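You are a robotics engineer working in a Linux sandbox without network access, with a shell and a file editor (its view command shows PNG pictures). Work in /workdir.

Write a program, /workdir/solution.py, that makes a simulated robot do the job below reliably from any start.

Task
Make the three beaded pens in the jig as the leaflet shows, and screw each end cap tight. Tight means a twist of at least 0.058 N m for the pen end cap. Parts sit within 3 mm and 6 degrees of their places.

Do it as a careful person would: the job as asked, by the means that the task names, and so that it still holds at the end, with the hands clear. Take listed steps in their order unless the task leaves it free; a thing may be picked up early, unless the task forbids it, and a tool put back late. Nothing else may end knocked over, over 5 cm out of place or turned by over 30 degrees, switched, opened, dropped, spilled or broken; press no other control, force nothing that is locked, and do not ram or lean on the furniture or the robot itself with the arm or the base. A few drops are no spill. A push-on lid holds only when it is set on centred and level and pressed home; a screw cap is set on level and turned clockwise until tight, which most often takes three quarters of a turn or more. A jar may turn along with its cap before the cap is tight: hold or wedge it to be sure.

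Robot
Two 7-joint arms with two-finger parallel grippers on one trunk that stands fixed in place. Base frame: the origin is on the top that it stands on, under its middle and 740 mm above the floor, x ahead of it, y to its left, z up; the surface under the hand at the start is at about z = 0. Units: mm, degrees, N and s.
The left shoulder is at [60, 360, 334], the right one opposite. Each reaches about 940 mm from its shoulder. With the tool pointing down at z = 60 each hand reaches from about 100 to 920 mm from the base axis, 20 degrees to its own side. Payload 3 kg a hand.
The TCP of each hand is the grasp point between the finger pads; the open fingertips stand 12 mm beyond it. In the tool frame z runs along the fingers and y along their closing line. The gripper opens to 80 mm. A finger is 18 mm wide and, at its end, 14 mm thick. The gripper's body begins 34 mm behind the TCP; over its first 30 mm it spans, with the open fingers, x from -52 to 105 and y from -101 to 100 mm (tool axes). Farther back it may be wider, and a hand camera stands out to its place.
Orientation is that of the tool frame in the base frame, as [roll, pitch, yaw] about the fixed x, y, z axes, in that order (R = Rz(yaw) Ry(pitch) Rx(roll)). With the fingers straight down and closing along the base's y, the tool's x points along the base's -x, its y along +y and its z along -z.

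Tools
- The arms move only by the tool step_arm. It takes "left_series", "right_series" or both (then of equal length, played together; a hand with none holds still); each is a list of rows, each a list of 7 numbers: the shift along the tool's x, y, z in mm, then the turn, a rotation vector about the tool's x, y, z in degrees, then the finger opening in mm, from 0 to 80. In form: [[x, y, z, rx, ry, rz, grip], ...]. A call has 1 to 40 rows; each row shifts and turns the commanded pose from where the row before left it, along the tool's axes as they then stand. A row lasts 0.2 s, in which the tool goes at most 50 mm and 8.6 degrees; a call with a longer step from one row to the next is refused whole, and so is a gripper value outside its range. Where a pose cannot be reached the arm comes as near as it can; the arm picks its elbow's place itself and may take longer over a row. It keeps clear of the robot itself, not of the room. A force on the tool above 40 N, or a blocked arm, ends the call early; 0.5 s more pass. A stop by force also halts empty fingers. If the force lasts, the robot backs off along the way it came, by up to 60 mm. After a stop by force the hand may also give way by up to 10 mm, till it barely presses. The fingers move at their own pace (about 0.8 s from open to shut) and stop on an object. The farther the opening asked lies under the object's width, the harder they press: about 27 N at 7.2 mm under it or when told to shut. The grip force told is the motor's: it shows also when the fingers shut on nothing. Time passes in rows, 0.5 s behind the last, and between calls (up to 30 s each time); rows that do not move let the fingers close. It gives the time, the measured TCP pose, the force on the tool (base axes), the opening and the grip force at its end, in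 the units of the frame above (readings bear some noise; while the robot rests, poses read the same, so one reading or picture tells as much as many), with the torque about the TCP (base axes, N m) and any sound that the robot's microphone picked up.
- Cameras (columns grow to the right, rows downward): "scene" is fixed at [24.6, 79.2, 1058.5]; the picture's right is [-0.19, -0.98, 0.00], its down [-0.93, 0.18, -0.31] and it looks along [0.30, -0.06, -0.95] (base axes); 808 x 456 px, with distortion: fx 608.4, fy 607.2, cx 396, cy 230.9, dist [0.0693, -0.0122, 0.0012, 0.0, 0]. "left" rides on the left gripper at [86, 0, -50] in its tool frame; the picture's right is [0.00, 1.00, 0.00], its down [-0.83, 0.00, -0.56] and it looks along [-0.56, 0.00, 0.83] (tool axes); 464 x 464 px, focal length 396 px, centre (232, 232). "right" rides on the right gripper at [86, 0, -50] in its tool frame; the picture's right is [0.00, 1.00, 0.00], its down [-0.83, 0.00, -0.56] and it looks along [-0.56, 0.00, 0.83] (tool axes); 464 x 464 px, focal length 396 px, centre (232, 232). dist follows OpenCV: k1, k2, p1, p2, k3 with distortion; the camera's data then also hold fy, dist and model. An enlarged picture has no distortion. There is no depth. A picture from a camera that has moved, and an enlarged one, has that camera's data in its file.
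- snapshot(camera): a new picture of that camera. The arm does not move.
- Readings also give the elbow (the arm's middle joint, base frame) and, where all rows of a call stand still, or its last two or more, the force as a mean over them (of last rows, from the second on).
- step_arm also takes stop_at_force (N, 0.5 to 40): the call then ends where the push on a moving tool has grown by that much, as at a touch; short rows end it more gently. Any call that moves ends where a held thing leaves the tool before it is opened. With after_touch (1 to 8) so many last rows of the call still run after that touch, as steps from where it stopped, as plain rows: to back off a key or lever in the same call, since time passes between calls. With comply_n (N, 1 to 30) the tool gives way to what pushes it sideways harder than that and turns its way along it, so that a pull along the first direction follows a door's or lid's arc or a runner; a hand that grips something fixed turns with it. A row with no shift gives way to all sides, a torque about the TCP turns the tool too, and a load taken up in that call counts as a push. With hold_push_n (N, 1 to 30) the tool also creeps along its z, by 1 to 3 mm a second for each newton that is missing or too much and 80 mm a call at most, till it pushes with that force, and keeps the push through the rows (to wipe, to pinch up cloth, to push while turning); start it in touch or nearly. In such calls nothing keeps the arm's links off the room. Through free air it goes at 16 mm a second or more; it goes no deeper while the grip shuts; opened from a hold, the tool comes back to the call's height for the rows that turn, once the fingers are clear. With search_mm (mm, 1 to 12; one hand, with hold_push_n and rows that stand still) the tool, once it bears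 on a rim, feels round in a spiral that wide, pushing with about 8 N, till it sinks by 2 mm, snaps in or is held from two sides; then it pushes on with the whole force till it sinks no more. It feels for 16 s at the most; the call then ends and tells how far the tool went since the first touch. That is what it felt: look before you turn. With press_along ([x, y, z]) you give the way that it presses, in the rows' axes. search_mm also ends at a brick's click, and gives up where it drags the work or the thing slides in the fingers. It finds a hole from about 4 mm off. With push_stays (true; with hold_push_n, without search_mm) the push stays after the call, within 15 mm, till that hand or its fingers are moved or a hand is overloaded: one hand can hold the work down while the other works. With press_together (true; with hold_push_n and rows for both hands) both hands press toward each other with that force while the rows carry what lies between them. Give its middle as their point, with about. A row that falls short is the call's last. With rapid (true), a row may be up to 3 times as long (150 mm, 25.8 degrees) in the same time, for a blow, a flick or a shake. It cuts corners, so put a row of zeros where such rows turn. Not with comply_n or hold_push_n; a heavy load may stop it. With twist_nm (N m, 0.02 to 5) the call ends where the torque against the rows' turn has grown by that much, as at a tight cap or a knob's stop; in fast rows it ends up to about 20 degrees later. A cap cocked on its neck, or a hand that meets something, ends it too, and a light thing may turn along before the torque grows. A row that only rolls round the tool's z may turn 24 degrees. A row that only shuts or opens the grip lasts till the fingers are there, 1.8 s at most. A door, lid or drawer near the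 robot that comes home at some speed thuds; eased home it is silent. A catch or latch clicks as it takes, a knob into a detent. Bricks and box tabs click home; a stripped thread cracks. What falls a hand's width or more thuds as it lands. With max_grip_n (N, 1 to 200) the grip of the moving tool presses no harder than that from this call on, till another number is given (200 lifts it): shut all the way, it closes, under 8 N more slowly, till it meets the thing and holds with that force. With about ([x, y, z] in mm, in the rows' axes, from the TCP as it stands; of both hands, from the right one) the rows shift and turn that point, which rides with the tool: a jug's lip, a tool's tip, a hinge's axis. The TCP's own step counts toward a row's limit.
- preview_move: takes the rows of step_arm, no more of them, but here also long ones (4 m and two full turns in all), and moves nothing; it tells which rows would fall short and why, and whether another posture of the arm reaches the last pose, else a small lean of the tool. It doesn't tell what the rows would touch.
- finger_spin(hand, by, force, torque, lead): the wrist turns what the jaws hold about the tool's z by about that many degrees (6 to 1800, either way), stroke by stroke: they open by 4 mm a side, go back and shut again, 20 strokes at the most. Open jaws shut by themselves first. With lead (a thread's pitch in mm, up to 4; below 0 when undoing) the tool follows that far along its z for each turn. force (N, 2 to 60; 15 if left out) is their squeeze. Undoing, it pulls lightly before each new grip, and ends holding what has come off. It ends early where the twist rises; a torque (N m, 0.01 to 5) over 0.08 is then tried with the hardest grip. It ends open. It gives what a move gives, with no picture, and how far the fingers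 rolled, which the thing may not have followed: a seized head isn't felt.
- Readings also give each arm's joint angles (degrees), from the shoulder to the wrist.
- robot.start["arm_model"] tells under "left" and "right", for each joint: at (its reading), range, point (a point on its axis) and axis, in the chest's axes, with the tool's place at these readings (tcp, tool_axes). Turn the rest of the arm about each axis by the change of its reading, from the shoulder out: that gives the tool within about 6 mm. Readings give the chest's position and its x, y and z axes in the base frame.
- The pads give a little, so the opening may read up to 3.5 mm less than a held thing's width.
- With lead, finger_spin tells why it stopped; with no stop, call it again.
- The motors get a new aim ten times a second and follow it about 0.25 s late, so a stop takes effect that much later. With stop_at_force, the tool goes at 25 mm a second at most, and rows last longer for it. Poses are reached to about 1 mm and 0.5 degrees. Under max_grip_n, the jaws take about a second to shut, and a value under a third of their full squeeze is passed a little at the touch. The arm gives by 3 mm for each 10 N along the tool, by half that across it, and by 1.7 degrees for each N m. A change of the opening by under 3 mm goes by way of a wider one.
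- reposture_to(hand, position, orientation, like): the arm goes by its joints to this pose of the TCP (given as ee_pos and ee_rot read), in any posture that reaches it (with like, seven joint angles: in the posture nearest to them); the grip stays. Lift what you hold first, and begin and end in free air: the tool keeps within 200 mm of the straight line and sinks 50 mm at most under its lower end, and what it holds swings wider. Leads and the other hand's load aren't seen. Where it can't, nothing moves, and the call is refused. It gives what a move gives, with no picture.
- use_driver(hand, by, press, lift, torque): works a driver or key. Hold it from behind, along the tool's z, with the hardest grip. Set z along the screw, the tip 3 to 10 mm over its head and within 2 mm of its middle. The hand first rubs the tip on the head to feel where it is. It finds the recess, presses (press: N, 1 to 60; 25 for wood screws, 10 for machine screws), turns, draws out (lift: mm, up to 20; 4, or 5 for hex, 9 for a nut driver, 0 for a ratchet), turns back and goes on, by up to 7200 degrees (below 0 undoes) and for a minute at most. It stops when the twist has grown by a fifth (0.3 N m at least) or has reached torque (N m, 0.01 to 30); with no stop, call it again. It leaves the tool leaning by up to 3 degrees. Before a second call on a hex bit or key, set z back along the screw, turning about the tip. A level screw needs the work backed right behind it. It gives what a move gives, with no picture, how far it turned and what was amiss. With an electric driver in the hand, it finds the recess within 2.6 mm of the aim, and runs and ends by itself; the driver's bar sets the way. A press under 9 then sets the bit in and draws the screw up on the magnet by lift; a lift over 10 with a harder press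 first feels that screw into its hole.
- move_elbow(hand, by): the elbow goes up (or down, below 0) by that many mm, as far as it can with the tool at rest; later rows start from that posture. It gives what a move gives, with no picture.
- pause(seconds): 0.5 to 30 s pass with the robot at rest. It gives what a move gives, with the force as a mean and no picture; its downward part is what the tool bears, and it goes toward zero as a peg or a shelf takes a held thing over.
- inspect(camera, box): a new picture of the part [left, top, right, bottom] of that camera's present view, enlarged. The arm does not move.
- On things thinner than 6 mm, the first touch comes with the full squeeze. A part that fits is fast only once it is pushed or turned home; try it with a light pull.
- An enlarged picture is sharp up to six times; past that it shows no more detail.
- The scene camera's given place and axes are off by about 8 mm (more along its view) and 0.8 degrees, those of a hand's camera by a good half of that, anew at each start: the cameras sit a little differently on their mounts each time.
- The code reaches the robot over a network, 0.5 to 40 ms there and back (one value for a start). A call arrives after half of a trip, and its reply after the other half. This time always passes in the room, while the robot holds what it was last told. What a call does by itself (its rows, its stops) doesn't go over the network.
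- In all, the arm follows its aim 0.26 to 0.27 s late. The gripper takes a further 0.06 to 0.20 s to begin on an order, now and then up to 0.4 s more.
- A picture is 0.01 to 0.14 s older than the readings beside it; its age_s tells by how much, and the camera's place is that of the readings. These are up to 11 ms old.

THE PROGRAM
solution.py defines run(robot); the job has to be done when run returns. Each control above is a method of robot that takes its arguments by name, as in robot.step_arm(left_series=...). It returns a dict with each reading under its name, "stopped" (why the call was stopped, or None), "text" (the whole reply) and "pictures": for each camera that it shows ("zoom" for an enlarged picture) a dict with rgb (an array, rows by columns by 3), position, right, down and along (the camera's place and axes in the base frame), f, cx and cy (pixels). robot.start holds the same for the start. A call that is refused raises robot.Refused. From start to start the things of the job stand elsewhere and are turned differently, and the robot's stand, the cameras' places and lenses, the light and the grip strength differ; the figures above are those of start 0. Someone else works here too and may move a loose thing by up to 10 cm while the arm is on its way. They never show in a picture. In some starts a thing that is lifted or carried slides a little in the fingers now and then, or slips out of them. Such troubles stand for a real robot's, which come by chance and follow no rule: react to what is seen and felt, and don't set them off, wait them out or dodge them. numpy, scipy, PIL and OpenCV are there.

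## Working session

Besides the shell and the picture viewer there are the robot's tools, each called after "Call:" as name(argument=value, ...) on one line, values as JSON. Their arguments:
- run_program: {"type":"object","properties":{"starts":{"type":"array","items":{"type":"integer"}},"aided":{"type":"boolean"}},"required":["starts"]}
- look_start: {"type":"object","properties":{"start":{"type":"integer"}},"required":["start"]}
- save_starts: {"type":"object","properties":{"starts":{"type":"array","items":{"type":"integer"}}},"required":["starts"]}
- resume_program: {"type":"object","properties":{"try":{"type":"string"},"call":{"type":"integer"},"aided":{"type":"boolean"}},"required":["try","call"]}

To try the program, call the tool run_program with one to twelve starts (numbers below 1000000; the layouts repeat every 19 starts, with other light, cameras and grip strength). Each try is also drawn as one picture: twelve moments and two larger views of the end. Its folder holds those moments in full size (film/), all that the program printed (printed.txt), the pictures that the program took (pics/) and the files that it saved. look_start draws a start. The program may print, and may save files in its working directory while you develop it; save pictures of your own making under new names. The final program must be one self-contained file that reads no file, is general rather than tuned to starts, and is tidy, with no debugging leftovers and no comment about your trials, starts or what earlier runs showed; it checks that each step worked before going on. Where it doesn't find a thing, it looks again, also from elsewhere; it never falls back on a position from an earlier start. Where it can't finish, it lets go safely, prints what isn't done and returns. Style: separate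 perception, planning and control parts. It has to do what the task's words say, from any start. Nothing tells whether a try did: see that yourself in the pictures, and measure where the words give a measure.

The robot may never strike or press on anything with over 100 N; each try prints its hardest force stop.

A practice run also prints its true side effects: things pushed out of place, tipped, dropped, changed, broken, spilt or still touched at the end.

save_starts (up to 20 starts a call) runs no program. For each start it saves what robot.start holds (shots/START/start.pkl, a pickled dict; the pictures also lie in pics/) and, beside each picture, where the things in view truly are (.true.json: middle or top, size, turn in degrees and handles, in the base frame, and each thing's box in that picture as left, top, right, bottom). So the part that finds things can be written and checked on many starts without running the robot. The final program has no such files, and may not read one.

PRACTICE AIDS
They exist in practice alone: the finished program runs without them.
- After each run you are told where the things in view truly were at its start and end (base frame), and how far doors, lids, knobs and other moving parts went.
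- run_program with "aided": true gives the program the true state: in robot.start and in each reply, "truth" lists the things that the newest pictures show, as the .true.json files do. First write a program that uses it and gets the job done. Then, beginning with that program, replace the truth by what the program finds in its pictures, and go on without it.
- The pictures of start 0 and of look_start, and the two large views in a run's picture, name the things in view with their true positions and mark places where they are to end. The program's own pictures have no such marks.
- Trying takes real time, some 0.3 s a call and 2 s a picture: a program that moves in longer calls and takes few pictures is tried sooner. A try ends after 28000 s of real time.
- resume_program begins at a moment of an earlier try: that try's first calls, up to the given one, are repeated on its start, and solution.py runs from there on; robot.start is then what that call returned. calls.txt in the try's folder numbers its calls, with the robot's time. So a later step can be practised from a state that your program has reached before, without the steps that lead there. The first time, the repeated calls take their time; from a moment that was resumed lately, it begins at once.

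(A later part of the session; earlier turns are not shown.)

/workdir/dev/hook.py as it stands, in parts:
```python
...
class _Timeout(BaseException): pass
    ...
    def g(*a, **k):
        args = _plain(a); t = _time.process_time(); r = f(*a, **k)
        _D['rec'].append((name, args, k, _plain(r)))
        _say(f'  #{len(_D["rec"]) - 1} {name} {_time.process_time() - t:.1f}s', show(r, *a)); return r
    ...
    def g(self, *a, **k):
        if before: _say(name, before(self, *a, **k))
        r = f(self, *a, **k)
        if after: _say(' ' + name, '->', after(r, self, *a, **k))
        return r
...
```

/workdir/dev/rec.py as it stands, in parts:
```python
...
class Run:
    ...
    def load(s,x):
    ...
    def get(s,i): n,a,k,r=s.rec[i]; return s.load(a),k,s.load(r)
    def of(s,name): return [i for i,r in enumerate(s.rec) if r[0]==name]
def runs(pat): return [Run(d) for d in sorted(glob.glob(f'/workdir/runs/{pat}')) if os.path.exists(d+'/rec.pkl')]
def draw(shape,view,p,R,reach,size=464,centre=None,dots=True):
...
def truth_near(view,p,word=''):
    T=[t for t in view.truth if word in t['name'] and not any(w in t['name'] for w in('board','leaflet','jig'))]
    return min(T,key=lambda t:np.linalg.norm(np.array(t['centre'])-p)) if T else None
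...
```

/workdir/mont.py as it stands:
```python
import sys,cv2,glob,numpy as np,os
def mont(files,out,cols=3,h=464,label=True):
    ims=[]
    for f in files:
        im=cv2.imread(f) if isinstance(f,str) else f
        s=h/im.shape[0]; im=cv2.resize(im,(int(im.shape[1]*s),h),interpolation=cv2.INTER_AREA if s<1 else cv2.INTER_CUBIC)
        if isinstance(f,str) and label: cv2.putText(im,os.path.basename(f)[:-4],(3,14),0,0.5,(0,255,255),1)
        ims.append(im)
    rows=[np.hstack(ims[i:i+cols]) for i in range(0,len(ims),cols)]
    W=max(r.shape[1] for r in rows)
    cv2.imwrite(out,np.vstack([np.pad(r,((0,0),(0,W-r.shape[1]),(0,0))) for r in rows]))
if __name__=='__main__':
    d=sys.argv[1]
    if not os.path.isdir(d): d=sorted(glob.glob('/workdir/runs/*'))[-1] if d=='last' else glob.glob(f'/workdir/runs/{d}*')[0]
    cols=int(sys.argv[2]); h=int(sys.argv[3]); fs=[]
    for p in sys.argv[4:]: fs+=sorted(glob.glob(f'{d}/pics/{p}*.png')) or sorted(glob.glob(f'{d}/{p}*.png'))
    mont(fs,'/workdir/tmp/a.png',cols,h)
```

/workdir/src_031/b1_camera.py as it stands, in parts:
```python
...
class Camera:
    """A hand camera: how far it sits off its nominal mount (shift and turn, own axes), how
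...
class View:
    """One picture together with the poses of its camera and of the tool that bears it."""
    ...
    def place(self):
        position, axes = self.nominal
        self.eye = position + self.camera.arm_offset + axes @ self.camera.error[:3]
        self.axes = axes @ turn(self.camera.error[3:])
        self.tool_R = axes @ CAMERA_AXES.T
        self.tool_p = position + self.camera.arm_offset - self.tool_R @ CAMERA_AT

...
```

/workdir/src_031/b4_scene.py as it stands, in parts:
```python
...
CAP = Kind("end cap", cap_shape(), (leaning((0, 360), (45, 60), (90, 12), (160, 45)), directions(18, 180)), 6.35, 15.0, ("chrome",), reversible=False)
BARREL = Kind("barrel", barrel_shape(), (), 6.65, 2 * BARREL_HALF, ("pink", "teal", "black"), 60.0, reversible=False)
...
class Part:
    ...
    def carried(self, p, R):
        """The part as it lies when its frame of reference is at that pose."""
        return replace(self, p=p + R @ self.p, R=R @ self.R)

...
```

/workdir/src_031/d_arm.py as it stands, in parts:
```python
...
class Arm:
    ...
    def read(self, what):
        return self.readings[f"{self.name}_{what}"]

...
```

```bash
cd /workdir && awk '/======== chrome/{f=1} f' runs/031_start108/log.txt | grep -v "wrench\|STOP.*torque\|  spin" | cut -c1-230 | head -150
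```

```text
 792  1273 fit ======== chrome end cap -> pink  real 1674 cpu 180
 794  1285   NOWAY left [500. 590. 450.] yaw 10 tilt 0 -> [ 195.8 -265.8   89.6] yaw -10 tilt 40 [-15 -12 -12 114  -2  78 -16]
 794  1285   NOWAY left [500. 590. 450.] yaw 10 tilt 0 -> [ 195.8 -241.2   89.6] yaw 10 tilt 40 [-15 -12 -12 114  -2  78 -16]
 798  1301   #148 measure_part 2.1s 2v end cap [ 126.5 -252.9    7.5] lean 0.0 yaw 1.4 sup 0.71 hsv [27.56999969482422, 0.30000001192092896, 0.49000000953674316] <end cap err [ 0.5  1.1 -0.5] yaw -171 tilt 0>
 798  1301   NOWAY left [ 188.3 -264.4   95.5] yaw -190 tilt -35 -> [ 126.8 -252.6   41.6] yaw -135 tilt -32 [  44   49   34   92    6   63 -122]
 798  1301   NOWAY left [ 188.3 -264.4   95.5] yaw -190 tilt -35 -> [ 126.8 -252.7   41.6] yaw -150 tilt -32 [  44   49   34   92    6   63 -122]
 798  1301 recover SETBACK <run_path>.Setback: no way to grip it was found
 804  1324   #149 measure_part 2.0s 2v end cap [ 126.4 -253.1    7.5] lean 0.0 yaw 2.6 sup 0.70 hsv [20.90999984741211, 0.27000001072883606, 0.49000000953674316] <end cap err [ 0.4  0.9 -0.5] yaw -171 tilt 0>
 804  1324   NOWAY left [ 159.1 -234.   110.9] yaw -150 tilt -20 -> [ 126.6 -252.9   41.6] yaw -135 tilt -32 [ 48  31  30 120  10  28 -84]
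 804  1324   NOWAY left [ 159.1 -234.   110.9] yaw -150 tilt -20 -> [ 129.7 -251.2   41.6] yaw -150 tilt -32 [ 48  31  30 120  10  28 -84]
 804  1324 recover SETBACK <run_path>.Setback: no way to grip it was found
 810  1348   #150 measure_part 2.7s 2v end cap [ 126.5 -253.     7.6] lean 0.0 yaw 1.6 sup 0.72 hsv [30.68000030517578, 0.3100000023841858, 0.550000011920929] <end cap err [ 0.5  1.  -0.4] yaw -171 tilt 0>
 810  1348   NOWAY left [ 188.5 -264.1   97.6] yaw -190 tilt -35 -> [ 126.7 -252.9   41.6] yaw -135 tilt -32 [  43   49   34   92    6   63 -122]
 810  1348   NOWAY left [ 188.5 -264.1   97.6] yaw -190 tilt -35 -> [ 129.8 -251.2   41.6] yaw -150 tilt -32 [  43   49   34   92    6   63 -122]
 810  1348 recover SETBACK <run_path>.Setback: no way to grip it was found
 816  1370   #151 measure_part 2.3s 2v end cap [ 126.3 -253.     7.5] lean 0.0 yaw 3.4 sup 0.72 hsv [27.690000534057617, 0.30000001192092896, 0.5] <end cap err [ 0.3  1.  -0.5] yaw -171 tilt 0>
 816  1370   NOWAY left [ 159.2 -234.2  111. ] yaw -150 tilt -20 -> [ 126.5 -252.7   41.6] yaw -135 tilt -32 [ 47  31  31 120   9  28 -84]
 816  1370   NOWAY left [ 159.2 -234.2  111. ] yaw -150 tilt -20 -> [ 129.7 -251.    41.6] yaw -150 tilt -32 [ 47  31  31 120   9  28 -84]
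 816  1370 recover SETBACK <run_path>.Setback: no way to grip it was found
 822  1394   #152 measure_part 2.1s 2v end cap [ 126.5 -252.9    7.7] lean 0.0 yaw -2.1 sup 0.69 hsv [30.709999084472656, 0.3499999940395355, 0.46000000834465027] <end cap err [ 0.5  1.1 -0.3] yaw -171 tilt 0>
 822  1394   NOWAY left [ 188.5 -263.9   97.6] yaw -190 tilt -35 -> [ 126.6 -252.7   41.6] yaw -135 tilt -32 [  43   49   34   91    5   63 -122]
 822  1394   NOWAY left [ 188.5 -263.9   97.6] yaw -190 tilt -35 -> [ 129.7 -251.    41.6] yaw -150 tilt -32 [  43   49   34   91    5   63 -122]
 822  1394 recover SETBACK <run_path>.Setback: no way to grip it was found
 828  1416   #153 measure_part 2.7s 2v end cap [ 126.7 -253.     7.6] lean 0.0 yaw -1.2 sup 0.70 hsv [27.270000457763672, 0.25, 0.5099999904632568] <end cap err [ 0.7  1.  -0.4] yaw -171 tilt 0>
 828  1416   NOWAY left [ 159.1 -234.1  111.1] yaw -150 tilt -20 -> [ 126.8 -252.9   41.6] yaw -135 tilt -32 [ 47  30  31 120   9  28 -84]
 828  1416   NOWAY left [ 159.1 -234.1  111.1] yaw -150 tilt -20 -> [ 129.9 -251.1   41.6] yaw -150 tilt -32 [ 47  30  31 120   9  28 -84]
 828  1416 recover SETBACK <run_path>.Setback: no way to grip it was found
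 834  1440   #154 measure_part 2.1s 2v end cap [ 126.3 -252.8    7.4] lean 0.0 yaw -1.2 sup 0.69 hsv [28.3799991607666, 0.3199999928474426, 0.44999998807907104] <end cap err [ 0.3  1.2 -0.6] yaw -171 tilt 0>
 834  1440   NOWAY left [ 188.8 -264.    97.7] yaw -190 tilt -35 -> [ 126.5 -252.6   41.6] yaw -135 tilt -32 [  43   49   35   92    5   63 -122]
 834  1440   NOWAY left [ 188.8 -264.    97.7] yaw -190 tilt -35 -> [ 129.7 -250.9   41.6] yaw -150 tilt -32 [  43   49   35   92    5   63 -122]
 834  1440 recover SETBACK <run_path>.Setback: no way to grip it was found
 840  1463   #155 measure_part 1.8s 2v end cap [ 126.5 -252.9    7.7] lean 0.0 yaw -0.6 sup 0.67 hsv [29.579999923706055, 0.30000001192092896, 0.46000000834465027] <end cap err [ 0.5  1.1 -0.3] yaw -171 tilt 0>
 840  1463   NOWAY left [ 158.9 -234.   110.8] yaw -150 tilt -20 -> [ 126.6 -252.7   41.6] yaw -135 tilt -32 [ 46  31  32 120   8  29 -83]
 840  1463   NOWAY left [ 158.9 -234.   110.8] yaw -150 tilt -20 -> [ 129.7 -251.    41.6] yaw -150 tilt -32 [ 46  31  32 120   8  29 -83]
 840  1463 recover SETBACK <run_path>.Setback: no way to grip it was found
 846  1485   #156 measure_part 2.9s 2v end cap [ 126.5 -253.     7.4] lean 0.0 yaw 0.2 sup 0.68 hsv [28.280000686645508, 0.33000001311302185, 0.5099999904632568] <end cap err [ 0.5  1.  -0.6] yaw -171 tilt 0>
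 846  1485   NOWAY left [ 188.6 -263.9   97.8] yaw -190 tilt -35 -> [ 126.8 -252.7   41.6] yaw -135 tilt -32 [  42   49   35   92    4   63 -121]
 846  1485   NOWAY left [ 188.6 -263.9   97.8] yaw -190 tilt -35 -> [ 129.9 -251.    41.6] yaw -150 tilt -32 [  42   49   35   92    4   63 -121]
 846  1485 recover SETBACK <run_path>.Setback: no way to grip it was found
 852  1508   #157 measure_part 1.8s 2v end cap [ 126.5 -252.6    7.5] lean 0.0 yaw -7.0 sup 0.64 hsv [29.270000457763672, 0.36000001430511475, 0.44999998807907104] <end cap err [ 0.5  1.4 -0.5] yaw -171 tilt 0>
 853  1514   STOP left step_arm  {'left hand out of reach, approached as far as the arm can': "row 16 (row 16: the arm would meet the robot's body; short by 25.0 mm and 0.0 degrees)"} [ 128.6 -254.1   86.5] F [0.4, 0.2, -0.3] q [ 
 853  1514   NOWAY left [ 128.6 -254.1   86.5] yaw -135 tilt -32 -> [ 126.7 -252.4   41.6] yaw -135 tilt -32 [ 44  38  38 122  28  12 -88]
 853  1514   NOWAY left [ 128.6 -254.1   86.5] yaw -135 tilt -32 -> [ 126.8 -252.4   41.6] yaw -150 tilt -32 [ 44  38  38 122  28  12 -88]
 853  1514 recover SETBACK <run_path>.Setback: no way to grip it was found
 859  1534   #158 measure_part 2.9s 2v end cap [ 176.2 -162.9    7.6] lean 0.0 yaw -0.1 sup 0.67 hsv [32.0, 0.27000001072883606, 0.550000011920929] <end cap err [ 0.2  1.1 -0.4] yaw -38 tilt 0>
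 860  1543  approach -> left [ 179.1 -162.1   13.7] yaw -165 tilt 0 cost 2.9 direct True at [-3.   0.   6.1] q [ 56  31  19 128 -23  24 -72]
 866  1547   #159 measure_again 0.0s sup 0.66 moved [-0.1 -0.   0. ] tip [-0.1 -0.   0. ] <end cap err [ 0.1  1.1 -0.3] yaw -38 tilt 0>
 877  1560   #160 measure_load 0.1s sup 0.58 at [-3.6  0.1  6.3] axis [   0    0 -100] moved [-0.   0.1  0.2] <end cap err [0.  1.1 0.5] yaw -38 tilt 0>
 877  1560  pick -> width 12.6 of 12.7 F 23.6
 881  1566   #161 measure_barrel 0.6s 2v barrel [343.2 -27.7  81.1] lean 1.9 yaw 0.7 sup 0.64 tip [343.2 -25.4 150.1] <pink barrel err [0.2 0.3 0.1] yaw 30 tilt 2>
 882  1566   #162 measure_load 0.1s sup 0.65 at [-3.6  0.   6.3] axis [   0    0 -100] moved [-0.   0.   0.1] <end cap err [-0.1  0.7  0.7] yaw 22 tilt 0>
 884  1569   #163 measure_load 0.1s sup 0.68 at [-3.6  0.   6.3] axis [   0    0 -100] moved [0.  0.  0.1] <end cap err [ 0.6 -0.  -0.3] yaw 22 tilt 0>
 884  1569 enter goal [344.1 -21.9 159.4] yaw -105 tilt 0 mouth [343.2 -25.4 150.1]
 891  1578   STOP left step_arm stopped in row 10 (left hand): the force on the tool changed by as much as was asked; the commanded pose now lies on the row's line, as far along as t {} [344.6 -23.1 159.4] F [0.7, -1.0, 0.6] q [ 3
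 891  1578  enter -> True [ 0.6 -1.2 -0. ] F [0.7, -1.0, 0.6]
 896  1587   #164 measure_seat 0.1s end cap 1v  [343.1 -26.7 152.8] lean 1.3 yaw -41.6 sup 0.66 over 1.6 <end cap err [ 0.1  0.3 -0.2] yaw -79 tilt 1>
 896  1587 screw_down == pink left real 2041
 900  1593   #165 measure_barrel 0.8s 2v barrel [343.4 -28.5  81.4] lean 1.1 yaw -2.8 sup 0.58 tip [343.5 -27.2 150.4] <pink barrel err [0.4 0.5 0.4] yaw 27 tilt 1>
 909  1608  hold -> [343.2 -27.  159.1] yaw 21 tilt -0 F [-0.1, -0.3, -0.6]
 927  1719   #166 measure_barrel 0.6s 2v barrel [343.3 -29.2  80.4] lean 0.7 yaw -7.7 sup 0.59 tip [343.3 -28.5 149.4] <pink barrel err [ 0.3  0.8 -0.6] yaw 22 tilt 0>
 929  1722   #167 measure_seat 0.1s end cap 1v  [343.6 -29.5 150.8] lean 0.1 yaw -2.8 sup 0.72 over 0.4 <end cap err [ 0.6  0.5 -0.2] yaw -7 tilt 0>
 929  1722  screw_down -> jig -90 pink barrel z81.0 y22 green bead z99.0 y-152 daisy bead z118.0 y83 pink bead z136.0 y76 end cap z151.0 y-7
 933  1728   #168 measure_seat 0.3s daisy bead 2v  [343.  -29.  117.5] lean 1.7 yaw 82.8 sup 0.49 over 0.1 <daisy bead err [ 0.   0.  -0.5] yaw 83 tilt 0>
 933  1728  skew -> -7.292116531943634 jig -90 pink barrel z81.0 y22 green bead z99.0 y-152 daisy bead z118.0 y83 pink bead z136.0 y76 end cap z151.0 y-7
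 933  1728 prove == pink left real 2245
 937  1733   #169 measure_barrel 0.7s 2v barrel [343.6 -29.2  81.1] lean 0.6 yaw -8.0 sup 0.57 tip [343.7 -28.5 150.1] <pink barrel err [0.6 0.8 0.1] yaw 22 tilt 0>
 945  1745  hold -> [344.  -28.4 158.6] yaw -29 tilt 0 F [-0.3, 0.1, -0.3]
 952  1754  prove -> jig -90 pink barrel z81.0 y24 green bead z99.0 y-150 daisy bead z118.0 y85 pink bead z136.0 y78 end cap z151.0 y-6
 952  1754 true_up == pink left real 2280
 965  1769   #170 measure_barrel 0.7s 2v barrel [343.3 -29.1  80.9] lean 0.7 yaw -0.9 sup 0.57 tip [343.1 -28.4 149.9] <pink barrel err [ 0.3  0.9 -0.1] yaw 29 tilt 0>
 965  1769  true_up -> jig -90 pink barrel z81.0 y29 green bead z99.0 y-145 daisy bead z118.0 y90 pink bead z136.0 y83 end cap z151.0 y-1
 965  1769 fit ======== chrome end cap -> teal  real 2304 cpu 315
 969  1778   #171 measure_part 2.1s 2v end cap [ 126.4 -252.8    7.4] lean 0.0 yaw -2.4 sup 0.68 hsv [25.100000381469727, 0.3799999952316284, 0.5] <end cap err [ 0.4  1.2 -0.6] yaw -171 tilt 0>
 970  1787  approach -> left [ 126.6 -252.5   16.6] yaw -120 tilt -32 cost 14.9 direct False at [4.6 0.  8. ] q [ 47  45  38 123  34  -4 -83]
 973  1789   #172 measure_again 0.0s sup 0.57 moved [ 0.  -0.5  0.1] tip [ 0.  -0.5  0.1] <end cap err [ 0.4  0.7 -0.5] yaw -171 tilt 0>
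 983  1800   STOP left step_arm  {'left hand out of reach, approached as far as the arm can': "row 1 (row 1: the arm would meet the robot's body; short by 3.0 mm and 0.0 degrees)"} [ 126.  -253.3   23.8] F [1.1, -1.0, -0.3] q [ 47
 985  1801   #173 measure_load 0.1s sup 0.62 at [4.8 0.1 8.3] axis [-53   0 -85] moved [ 0.   0.1 -0.5] <end cap err [-0.1  0.9 -0.1] yaw -171 tilt 0>
 985  1801  pick -> width 11.9 of 12.6 F 21.8
 985  1801   NOWAY left [ 126.  -253.3   23.8] yaw -120 tilt -32 -> [454.9 300.4  37.3] yaw -90 tilt -32 [ 47  48  38 121  33  -5 -84]
 986  1804   STOP left step_arm  {'left hand out of reach, approached as far as the arm can': "row 2 (row 2: the arm would meet the robot's body; short by 22.0 mm and 0.0 degrees)"} [ 126.5 -252.8   65.5] F [-0.6, -1.3, 0.8] q [ 4
 988  1813   STOP left step_arm stopped in row 12 (left hand): the force on the tool changed by as much as was asked; the commanded pose now lies on the row's line, as far along as t {} [ 213.4 -147.9   17.3] F [1.0, 0.2, 0.3] q [
 990  1816  set_down -> [ 214.  -146.5   58.1] yaw -90 tilt -32
 995  1840   #174 measure_part 3.5s 2v end cap [ 213.2 -148.     8. ] lean 0.0 yaw 1.3 sup 0.70 hsv [27.0, 0.2199999988079071, 0.5299999713897705] <end cap err [ 0.2  1.  -0. ] yaw -140 tilt 0>
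 996  1847  approach -> left [ 213.2 -148.    13.7] yaw -120 tilt 0 cost 0.6 direct True at [0.  0.  5.7] q [-68 -36 146 127  43  29 -76]
 997  1847   #175 measure_again 0.0s sup 0.71 moved [ 0.1  0.  -0. ] tip [ 0.1  0.  -0. ] <end cap err [ 0.3  1.1 -0. ] yaw -140 tilt 0>
1009  1860   #176 measure_load 0.1s sup 0.66 at [-0.3  0.1  5.7] axis [   0    1 -100] moved [-0.   0.1  0.1] <end cap err [0.5 0.4 0.9] yaw -140 tilt 0>
1009  1860  pick -> width 11.9 of 12.7 F 21.5
1013  1867   #177 measure_barrel 0.6s 2v barrel [342.7 -88.6  81.3] lean 1.0 yaw 2.6 sup 0.69 tip [342.1 -87.5 150.3] <teal barrel err [0.7 0.4 0.3] yaw -26 tilt 1>
1014  1867   #178 measure_load 0.1s sup 0.35 at [-0.2  0.2 10.4] axis [  -1    1 -100] moved [0.  0.2 4.8] <end cap err [ 2.8 -4.8 -3. ] yaw -84 tilt 0>
1016  1869   #179 measure_load 0.2s sup 0.34 at [-0.2  0.5 10.5] axis [  -1    1 -100] moved [0.  0.3 0.1] <end cap err [ 3.7 -4.  -3.4] yaw -84 tilt 0>
1016  1869 enter goal [341.8 -87.3 163.7] yaw -60 tilt 0 mouth [342.1 -87.5 150.3]
1023  1878   STOP left step_arm stopped in row 11 (left hand): the force on the tool changed by as much as was asked; the commanded pose now lies on the row's line, as far along as t {} [340.9 -87.4 164.2] F [-0.3, -0.2, 1.7] q [-
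1023  1878  enter -> True [-0.8 -0.   0.5] F [-0.3, -0.2, 1.7]
1025  1883   STOP left step_arm  {'heard': 'thud'} [342.5 -86.  163.2] F [0.4, 0.2, 0.6] q [ -72  -18  130  131   22   39 -118]
1028  1887   #180 measure_seat 0.1s end cap 1v  [340.5 -85.9 156. ] lean 1.1 yaw -39.9 sup 0.09 over 4.7 <blue bead err [ 0.5  2.1 20. ] yaw 34 tilt 178>
1030  1891   #181 measure_seat 0.1s end cap 2v  [343.7 -84.8 160.3] lean 0.6 yaw -41.7 sup 0.13 over 8.9 <blue bead err [ 3.7  3.2 24.3] yaw 34 tilt 178>
1032  1894   #182 measure_seat 0.2s end cap 3v  [340.5 -88.4 153.7] lean 0.6 yaw -38.3 sup 0.13 over 2.3 <blue bead err [ 0.5 -0.4 17.7] yaw 34 tilt 178>
1032  1894 recover SETBACK <run_path>.Setback: it is not seen on its pen
1038  1900   #183 measure_barrel 0.6s 2v barrel [342.4 -88.3  81.5] lean 1.5 yaw 0.2 sup 0.70 tip [341.2 -86.9 150.5] <teal barrel err [0.4 0.7 0.5] yaw -30 tilt 2>
1040  1903   #184 measure_seat 0.1s end cap 1v  [342.8 -85.6 157.5] lean 1.1 yaw -1.7 sup 0.13 over 5.9 <blue bead err [ 2.8  2.4 21.5] yaw 34 tilt 178>
1042  1906   #185 measure_seat 0.1s end cap 2v  [342.6 -85.2 159.5] lean 1.6 yaw -0.3 sup 0.12 over 8.0 <blue bead err [ 2.6  2.8 23.5] yaw 34 tilt 178>
1044  1910   #186 measure_seat 0.2s end cap 3v  [342.5 -86.2 158.2] lean 1.2 yaw -1.0 sup 0.10 over 6.7 <blue bead err [ 2.5  1.8 22.2] yaw 34 tilt 178>
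1051  1938   #187 measure_part 1.2s 2v end cap [ 323.5 -396.    15.9] lean 0.0 yaw 3.5 sup 0.60 hsv [28.239999771118164, 0.1899999976158142, 0.3499999940395355] <end cap err [ 0.5  1.  -0.1] yaw 39 tilt 0>
1054  1955  approach -> right [ 323.3 -396.    23.3] yaw 0 tilt 12 cost 6.2 direct True at [-1.7  0.   7.2] q [-24   4  14 170 -11  17   1]
1060  1960   #188 measure_again 0.0s sup 0.71 moved [-0.2  0.2  0. ] tip [-0.2  0.2  0. ] <end cap err [ 0.2  1.1 -0.1] yaw 39 tilt 0>
1072  1973   #189 measure_load 0.1s sup 0.62 at [-2.7  0.5  7.4] axis [ 21   0 -98] moved [0.  0.5 0.1] <end cap err [-0.2  0.9 -0.1] yaw 39 tilt 0>
1072  1973  pick -> width 12.1 of 12.7 F 21.1
1076  1980   #190 measure_barrel 0.8s 2v barrel [342.4 -88.   81. ] lean 1.5 yaw 1.7 sup 0.71 tip [341.2 -86.8 150. ] <teal barrel err [0.4 1.  0. ] yaw -30 tilt 2>
1077  1980   #191 measure_load 0.1s sup 0.67 at [-2.7  0.5  7.3] axis [ 21   0 -98] moved [-0.   0.5  0.1] <end cap err [-0.   0.2  0.3] yaw 100 tilt 12>
1079  1984   #192 measure_load 0.2s sup 0.70 at [-2.7  0.4  7.4] axis [ 21   0 -98] moved [-0.   0.4  0.1] <end cap err [-0.1  0.1  0.3] yaw 99 tilt 0>
1079  1984 enter goal [340.9 -87.9 160.8] yaw 60 tilt 12 mouth [341.2 -86.8 150. ]
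1086  1993   STOP right step_arm stopped in row 11 (right hand): the force on the tool changed by as much as was asked; the commanded pose now lies on the row's line, as far along as  {} [342.1 -89.  160.8] F [0.5, -0.4, -0.3] q [
1086  1993  enter -> True [ 1.2 -1.1  0. ] F [0.5, -0.4, -0.3]
1090  1998   #193 measure_seat 0.1s end cap 1v  [341.8 -85.3 152.8] lean 2.1 yaw 67.0 sup 0.72 over 1.8 <end cap err [-0.2  0.7 -0.2] yaw 99 tilt 2>
1090  1998 screw_down == teal right real 2513
1094  2004   #194 measure_barrel 0.7s 2v barrel [342.5 -87.7  80.9] lean 1.8 yaw 1.3 sup 0.63 tip [342.4 -85.5 149.9] <teal barrel err [ 0.5  0.3 -0.1] yaw -30 tilt 2>
1106  2020  hold -> [341.7 -85.3 158.7] yaw 209 tilt -0 F [-0.3, 0.0, -0.7]
1118  2122   #195 measure_barrel 0.7s 2v barrel [341.9 -88.8  81.3] lean 1.7 yaw -1.0 sup 0.60 tip [340.6 -87.2 150.3] <teal barrel err [-0.1  0.2  0.3] yaw -30 tilt 1>
1120  2125   #196 measure_seat 0.1s end cap 1v  [340.5 -87.6 150.4] lean 1.4 yaw 3.1 sup 0.68 over -0.9 <end cap err [-0.5  0.4 -0.6] yaw 85 tilt 1>
1120  2125  screw_down -> jig -90 teal barrel z81.0 y-30 orange bead z99.0 y20 barrel bead z118.0 y154 blue bead z136.0 y34 end cap z151.0 y85
1120  2125  skew -> None jig -90 teal barrel z81.0 y-30 orange bead z99.0 y20 barrel bead z118.0 y154 blue bead z136.0 y34 end cap z151.0 y85
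1120  2125 prove == teal right real 2666
1124  2130   #197 measure_barrel 0.8s 2v barrel [342.  -88.6  81. ] lean 1.4 yaw 0.9 sup 0.64 tip [340.9 -87.3 150. ] <teal barrel err [-0.   0.4 -0. ] yaw -30 tilt 1>
1136  2148  hold -> [341.  -86.7 158.4] yaw 159 tilt 0 F [0.4, -0.1, 0.4]
1143  2158  prove -> jig -90 teal barrel z81.0 y-32 orange bead z99.0 y17 barrel bead z118.0 y151 blue bead z136.0 y31 end cap z151.0 y78
1143  2158 true_up == teal right real 2698
1156  2172   #198 measure_barrel 1.0s 2v barrel [343.3 -89.4  81.5] lean 0.8 yaw 2.3 sup 0.60 tip [344.2 -89.2 150.5] <teal barrel err [0.3 0.6 0.5] yaw -27 tilt 0>
1156  2172  true_up -> jig -90 teal barrel z81.0 y-27 orange bead z99.0 y22 barrel bead z118.0 y157 blue bead z136.0 y36 end cap z151.0 y84
1156  2172 fit ======== chrome end cap -> black  real 2719 cpu 346
1156  2172 look_round SEARCH [342.7 -88.6  81.3]
1175  2191   #199 find_small_parts 7.3s end0.52(357,-42) end0.44(310,-159) woo0.43(383,-259) end0.43(310,-139) woo0.41(439,88) end0.41(371,-174)
1180  2223   #200 measure_part 4.1s 2v end cap [356.4 -42.4  18.2] lean 88.1 yaw -38.2 sup 0.63 hsv [25.530000686645508, 0.3400000035762787, 0.550000011920929] <end cap err [0.4 0.6 0.2] yaw 139 tilt 88>
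1182  2231   #201 measure_part 6.0s 3v end cap [356.4 -42.4  18.3] lean 88.4 yaw -37.9 sup 0.66 hsv [28.5, 0.28999999165534973, 0.550000011920929] <end cap err [0.4 0.6 0.3] yaw 139 tilt 88>
1182  2231 recover SETBACK <run_path>.Setback: no way to grip it was found
1190  2278   #202 measure_part 4.1s 2v end cap [356.3 -42.3  18.4] lean 88.1 yaw -39.1 sup 0.65 hsv [19.639999389648438, 0.3499999940395355, 0.6100000143051147] <end cap err [0.3 0.7 0.4] yaw 139 tilt 88>
1192  2286   #203 measure_part 7.3s 3v end cap [356.3 -42.3  18.5] lean 88.8 yaw -38.9 sup 0.66 hsv [24.780000686645508, 0.30000001192092896, 0.6100000143051147] <end cap err [0.3 0.7 0.5] yaw 139 tilt 88>
1192  2286 recover SETBACK <run_path>.Setback: no way to grip it was found
1200  2334   #204 measure_part 4.0s 2v end cap [356.3 -42.2  18.4] lean 88.0 yaw -37.3 sup 0.64 hsv [24.260000228881836, 0.3100000023841858, 0.5899999737739563] <end cap err [0.3 0.8 0.4] yaw 139 tilt 88>
1202  2342   #205 measure_part 6.0s 3v end cap [356.3 -42.2  18.5] lean 88.8 yaw -38.9 sup 0.67 hsv [28.75, 0.3199999928474426, 0.5899999737739563] <end cap err [0.3 0.8 0.5] yaw 139 tilt 88>
1202  2342 recover SETBACK <run_path>.Setback: no way to grip it was found
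1210  2390   #206 measure_part 4.7s 2v end cap [356.4 -42.4  18.4] lean 88.5 yaw -38.5 sup 0.66 hsv [23.530000686645508, 0.33000001311302185, 0.6000000238418579] <end cap err [0.4 0.6 0.4] yaw 139 tilt 88>
1212  2398   #207 measure_part 6.0s 3v end cap [356.3 -42.3  18.4] lean 89.0 yaw -38.4 sup 0.67 hsv [28.639999389648438, 0.28999999165534973, 0.6000000238418579] <end cap err [0.3 0.7 0.4] yaw 139 tilt 88>
1212  2398 recover SETBACK <run_path>.Setback: no way to grip it was found
1220  2446   #208 measure_part 4.5s 2v end cap [356.3 -42.4  18.7] lean 89.0 yaw -37.9 sup 0.64 hsv [25.190000534057617, 0.27000001072883606, 0.5799999833106995] <end cap err [0.3 0.6 0.7] yaw 139 tilt 88>
1222  2455   #209 measure_part 8.3s 3v end cap [356.3 -42.3  18.5] lean 87.9 yaw -37.7 sup 0.65 hsv [32.20000076293945, 0.27000001072883606, 0.5899999737739563] <end cap err [0.3 0.7 0.5] yaw 139 tilt 88>
1222  2455 recover SETBACK <run_path>.Setback: no way to grip it was found
1230  2512   #210 measure_part 4.3s 2v end cap [356.1 -42.2  18.7] lean 88.4 yaw -40.0 sup 0.65 hsv [27.739999771118164, 0.3199999928474426, 0.5699999928474426] <end cap err [0.1 0.8 0.7] yaw 139 tilt 88>
1232  2520   #211 measure_part 6.5s 3v end cap [356.3 -42.3  18.4] lean 88.5 yaw -38.6 sup 0.64 hsv [27.799999237060547, 0.2800000011920929, 0.5699999928474426] <end cap err [0.3 0.7 0.4] yaw 139 tilt 88>
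1232  2520 recover SETBACK <run_path>.Setback: no way to grip it was found
1240  2570   #212 measure_part 5.2s 2v end cap [356.4 -42.4  17.9] lean 88.3 yaw -38.0 sup 0.65 hsv [23.239999771118164, 0.3400000035762787, 0.6299999952316284] <end cap err [ 0.4  0.6 -0.1] yaw 139 tilt 88>
```

```bash
cd /workdir && ls runs/031_start111 | head -20; grep -n "40 N\|passed its limit" runs/031_start111/calls.txt | head -3; awk -F'[ \t]+' '$1+0>0 || $2+0>0' runs/031_start111/calls.txt | sed -n 1,3p | cut -c1-300; grep -n " 56[0-9]\.[0-9]\| 55[7-9]\.[0-9]" runs/031_start111/calls.txt | cut -c1-330
```

```text
calls.txt
film
film.png
log.txt
pics
printed.txt
rec.pkl
solution.py
1 1.8 s step_arm
2 3.7 s step_arm
3 3.7 s preview_move
431:431 557.5 s step_arm
432:432 557.5 s inspect
433:433 558.5 s step_arm
434:434 559.4 s step_arm
435:435 560.4 s step_arm
436:436 562.7 s step_arm
437:437 563.5 s step_arm
438:438 565.0 s step_arm
439:439 568.2 s step_arm
440:440 568.9 s step_arm
```

```bash
cd /workdir && cat > tmp/t4.py <<'EOF'
exec(open('/workdir/dev/rec.py').read())
r=Run('031_start108'); ims=[]
for i in (176,178,179):
    (g,v),k,res=r.get(i); w=res.carried(v.tool_p,v.tool_R); t=truth_near(v,w.p,'cap')
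    print(i,'tilt',np.degrees(np.arctan2(v.tool_R[2,0],-v.tool_R[2,2])).round(1),'truth in tool',(np.array(t['centre'])-v.tool_p)@v.tool_R,t['tilt'],'est',res.p,res.support)
    ims.append(draw(CAP.shape,v,w.p,w.R,22))
for i in (177,):
    a,k,res=r.get(i)
    for v in a[0]: print('tilt',np.degrees(np.arctan2(v.tool_R[2,0],-v.tool_R[2,2])).round(1),v.tool_p,(np.array(truth_near(v,v.tool_p,'cap')['centre'])-v.tool_p)@v.tool_R)
cv2.imwrite('tmp/a.png',np.hstack(ims))
EOF
python3 tmp/t4.py; grep -c "passed its limit" runs/0{26,28,29,30,31}_start*/log.txt | grep -v ":0"
```

```text
176 tilt -0.1 truth in tool [-0.8  -0.14  6.61] 0 est [-0.25  0.09  5.7 ] 0.6570882348072838
178 tilt -0.2 truth in tool [5.29 0.13 7.38] 0 est [-0.22  0.18 10.38] 0.3509293686426779
179 tilt -0.2 truth in tool [ 5.1  -0.8   7.06] 0 est [-0.22  0.47 10.51] 0.3413391763388991
tilt -0.1 [342.88 -88.22 195.48] [ 4.72 -0.3   7.48]
tilt -0.2 [342.64 -87.61 195.49] [ 4.47 -0.49  7.48]
runs/026_start61/log.txt:1
runs/029_start76/log.txt:2
runs/031_start101/log.txt:1
runs/031_start111/log.txt:1
```

View /workdir/tmp/a.png

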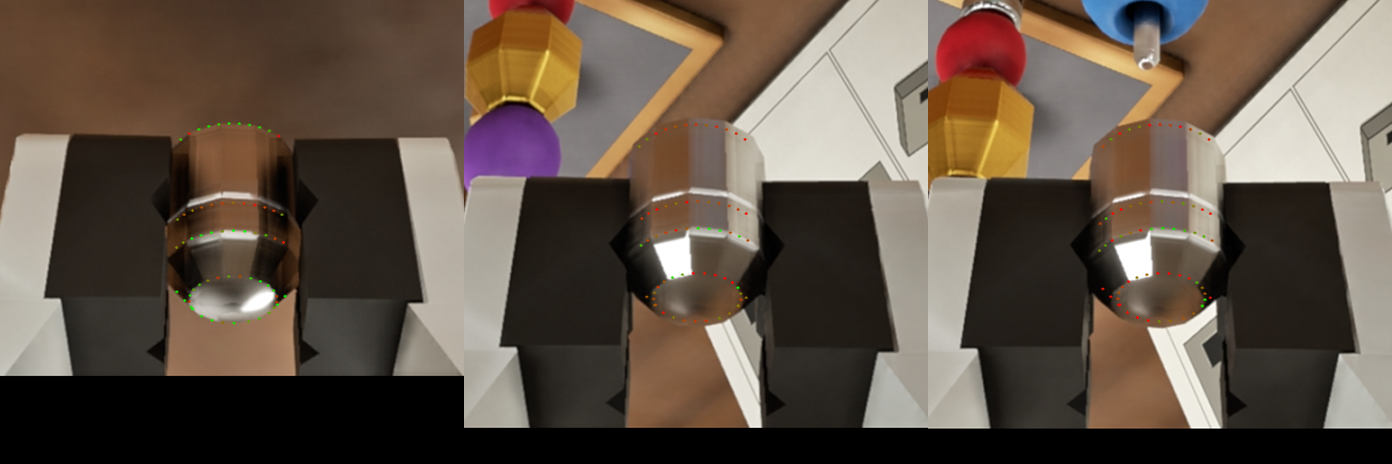

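```bash
cd /workdir && cat > tmp/t5.py <<'EOF'
exec(open('/workdir/dev/rec.py').read())
# all slides of small parts seen in the truth, in the tool frame
for r in runs('029_start*')+runs('030_start*')+runs('031_start*'):
    last=None
    for i in r.of('measure_load'):
        a=r.rec[i][1]; g=r.load(a[0]); vd=a[1]
        if g.kind is BARREL: continue
        v=View.__new__(View); v.camera=Camera(); vars(v.camera).update(vd['cam']); v.opening,v.f,v.centre,v.nominal,v.truth=vd['opening'],vd['f'],vd['centre'],vd['nominal'],vd['truth']; v.rgb=np.zeros((464,464,3),np.uint8); v.place()
        res=r.load(r.rec[i][3]); w=res.carried(v.tool_p,v.tool_R); t=truth_near(v,w.p)
        if not t: continue
        tt=(np.array(t['centre'])-v.tool_p)@v.tool_R
        if np.linalg.norm(tt-g.p)>2.6 and np.linalg.norm(tt-g.p)<30: print(r.dir[-12:],i,g.kind.name,'tilt %.0f'%np.degrees(np.arctan2(v.tool_R[2,0],-v.tool_R[2,2])),'gripped',g.p,'slid',tt-g.p,'est err',res.p-tt,'sup %.2f'%res.support)
EOF
python3 tmp/t5.py; grep -h -B3 -A3 "passed its limit" runs/026_start61/log.txt runs/029_start76/log.txt | cut -c1-250
```

```text
/030_start86 65 round bead tilt 0 gripped [ 0.68 -0.    5.48] slid [-0.73 -0.03  7.3 ] est err [ 0.71 -0.14 -0.55] sup 0.56
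/030_start86 67 round bead tilt -20 gripped [ 0.68 -0.    5.48] slid [-1.14 -0.    6.97] est err [ 3.65 -0.09 -1.59] sup 0.55
/030_start86 68 round bead tilt -48 gripped [ 0.68 -0.    5.48] slid [-1.88  0.26  7.63] est err [ 5.59  0.04 -4.13] sup 0.43
/030_start86 69 round bead tilt -30 gripped [ 0.68 -0.    5.48] slid [-1.33  0.56  8.27] est err [ 4.11 -0.71 -3.5 ] sup 0.50
/030_start86 70 round bead tilt -46 gripped [ 0.68 -0.    5.48] slid [-1.02  0.17  7.9 ] est err [ 4.64 -0.31 -4.47] sup 0.49
/030_start86 72 round bead tilt 20 gripped [ 0.68 -0.    5.48] slid [-0.49  0.1   7.67] est err [-2.1  -0.22  0.79] sup 0.59
/030_start86 73 round bead tilt -19 gripped [ 0.68 -0.    5.48] slid [-1.27  0.35  7.66] est err [ 3.06 -0.51 -2.24] sup 0.51
/030_start86 74 round bead tilt -46 gripped [ 0.68 -0.    5.48] slid [-1.19  0.57  7.48] est err [ 4.8  -0.77 -4.12] sup 0.57
/030_start86 75 round bead tilt -33 gripped [ 0.68 -0.    5.48] slid [-1.32  0.17  7.66] est err [ 4.35  0.07 -3.3 ] sup 0.55
031_start107 87 daisy bead tilt -22 gripped [ 0.27  0.   11.67] slid [-2.69 -0.06 -0.79] est err [ 1.93  0.25 -0.82] sup 0.69
031_start107 125 round bead tilt 42 gripped [-5.99 -0.    7.19] slid [-2.9  -0.32 -0.42] est err [ 3.57  0.33 -1.73] sup 0.60
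031_start108 178 end cap tilt -0 gripped [-0.25  0.    5.58] slid [5.54 0.13 1.79] est err [-5.51  0.06  3.  ] sup 0.35
031_start108 179 end cap tilt -0 gripped [-0.22  0.18 10.38] slid [ 5.32 -0.99 -3.32] est err [-5.32  1.27  3.45] sup 0.34
1045  1842  approach -> right [ 276.2 -113.7   21.7] yaw 165 tilt 0 cost 1.5 direct True at [0.  0.  5.8] q [  39   10    6  167  -16    4 -104]
1051  1846   #174 measure_again 0.0s sup 0.63 moved [ 0.3 -0.3 -0. ] tip [ 0.3 -0.3 -0. ] <end cap err [ 0.6 -0.  -0.2] yaw 87 tilt 0>
1057  1854   STOP right step_arm stopped in row 7 (right hand): the force on the tool changed by as much as was asked; the commanded pose now lies on the row's line, as far along as t {} [ 276.6 -113.7   20.4] F [-0.4, 0.5, -0.2] q [  45   17   -2  1
1058  1855   STOP right step_arm stopped in row 1 (right hand): the force on the tool passed its limit at 40 N (the readings are from after the stop); the commanded pose is now the me {} [ 276.6 -113.8   20.3] F [-0.2, -0.6, 0.8] q [  45   17   -2  1
1063  1859   #175 measure_load 0.1s sup 0.62 at [ 0.  -0.1  4.2] axis [   0    0 -100] moved [-0.  -0.1 -0.2] <end cap err [ 1.3 -0.4  0.8] yaw 87 tilt 0>
1063  1859  pick -> width 12.3 of 12.6 F 22.6
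1067  1867   #176 measure_barrel 1.2s 2v barrel [267.6 131.   81. ] lean 0.1 yaw -179.9 sup 0.68 tip [267.7 130.9 150. ] <black barrel err [0.6 0.  0. ] yaw 30 tilt 0>
--
 365   642   #84 find_fallen 2.6s 3v teal barrel [406.9 -28.   14.5] lean 96.0 yaw -101.4 sup 0.70<teal barrel err [-0.1 -0.   0.5] yaw -88 tilt 96>
 366   655  approach -> right [447.7 -29.1  13.7] yaw -1 tilt 0 cost 10.2 direct False at [40.8 -0.  -0.8] q [-76 -46 121 130  65  43   0]
 368   656   #85 measure_again 0.0s sup 0.73 moved [ 0.2  0.  -0. ] tip [ 0.2 -0.  -0.2] <teal barrel err [0.1 0.  0.5] yaw -88 tilt 96>
 370   660   STOP right step_arm stopped in row 1 (right hand): the force on the tool passed its limit at 40 N (the readings are from after the stop); the commanded pose is now the me {} [446.8 -27.   13.2] F [0.1, 1.2, 0.8] q [-82 -51 128 126  70  4
 375   666   #86 measure_load 0.6s sup 0.68 at [39.6 -0.1 -1.5] axis [-99   0  11] moved [-0.  -0.1 -0. ] <teal barrel err [0.7 0.6 0.1] yaw -88 tilt 96>
 375   666  pick -> width 1.7 of 3.0 F 22.6
 379   679  set_down -> [234.5  78.3  56.8] yaw 30 tilt -12
--
 508   928   #107 find_fallen 4.1s 3v black barrel [210.2 -60.5   5. ] lean 91.1 yaw -63.1 sup 0.60<black barrel err [ 0.2  0.5 -1. ] yaw 30 tilt 90>
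 509   942  approach -> left [205.9 -62.9  13.7] yaw -150 tilt 0 cost 7.1 direct True at [5.  0.  8.7] q [ 15  28  48 143 -51  26 -43]
 515   946   #108 measure_again 0.1s sup 0.52 moved [-0.5 -0.4 -0.1] tip [-0.7 -0.1  0.6] <black barrel err [-0.3  0.2 -1.1] yaw 30 tilt 90>
 521   954   STOP left step_arm stopped in row 12 (left hand): the force on the tool passed its limit at 40 N (the readings are from after the stop); the commanded pose is now the me {} [204.8 -65.   13.4] F [-0.9, 0.1, 0.3] q [ 23  35  38 139 -61  2
 527   961   #109 measure_load 0.9s sup 0.50 at [ 6.4 -0.1  7.6] axis [100   1   1] moved [-0.  -0.1 -0.8] <black barrel err [ 0.4  0.4 -0.6] yaw 110 tilt 90>
 527   961  pick -> width 11.5 of 12.5 F 22.4
 531   970   #110 measure_socket 0.1s 2v  [343.2 -49.9  48.1] lean 0.0 yaw -0.2 sup 0.51 moved [-0.  -0.1  0.1]
```

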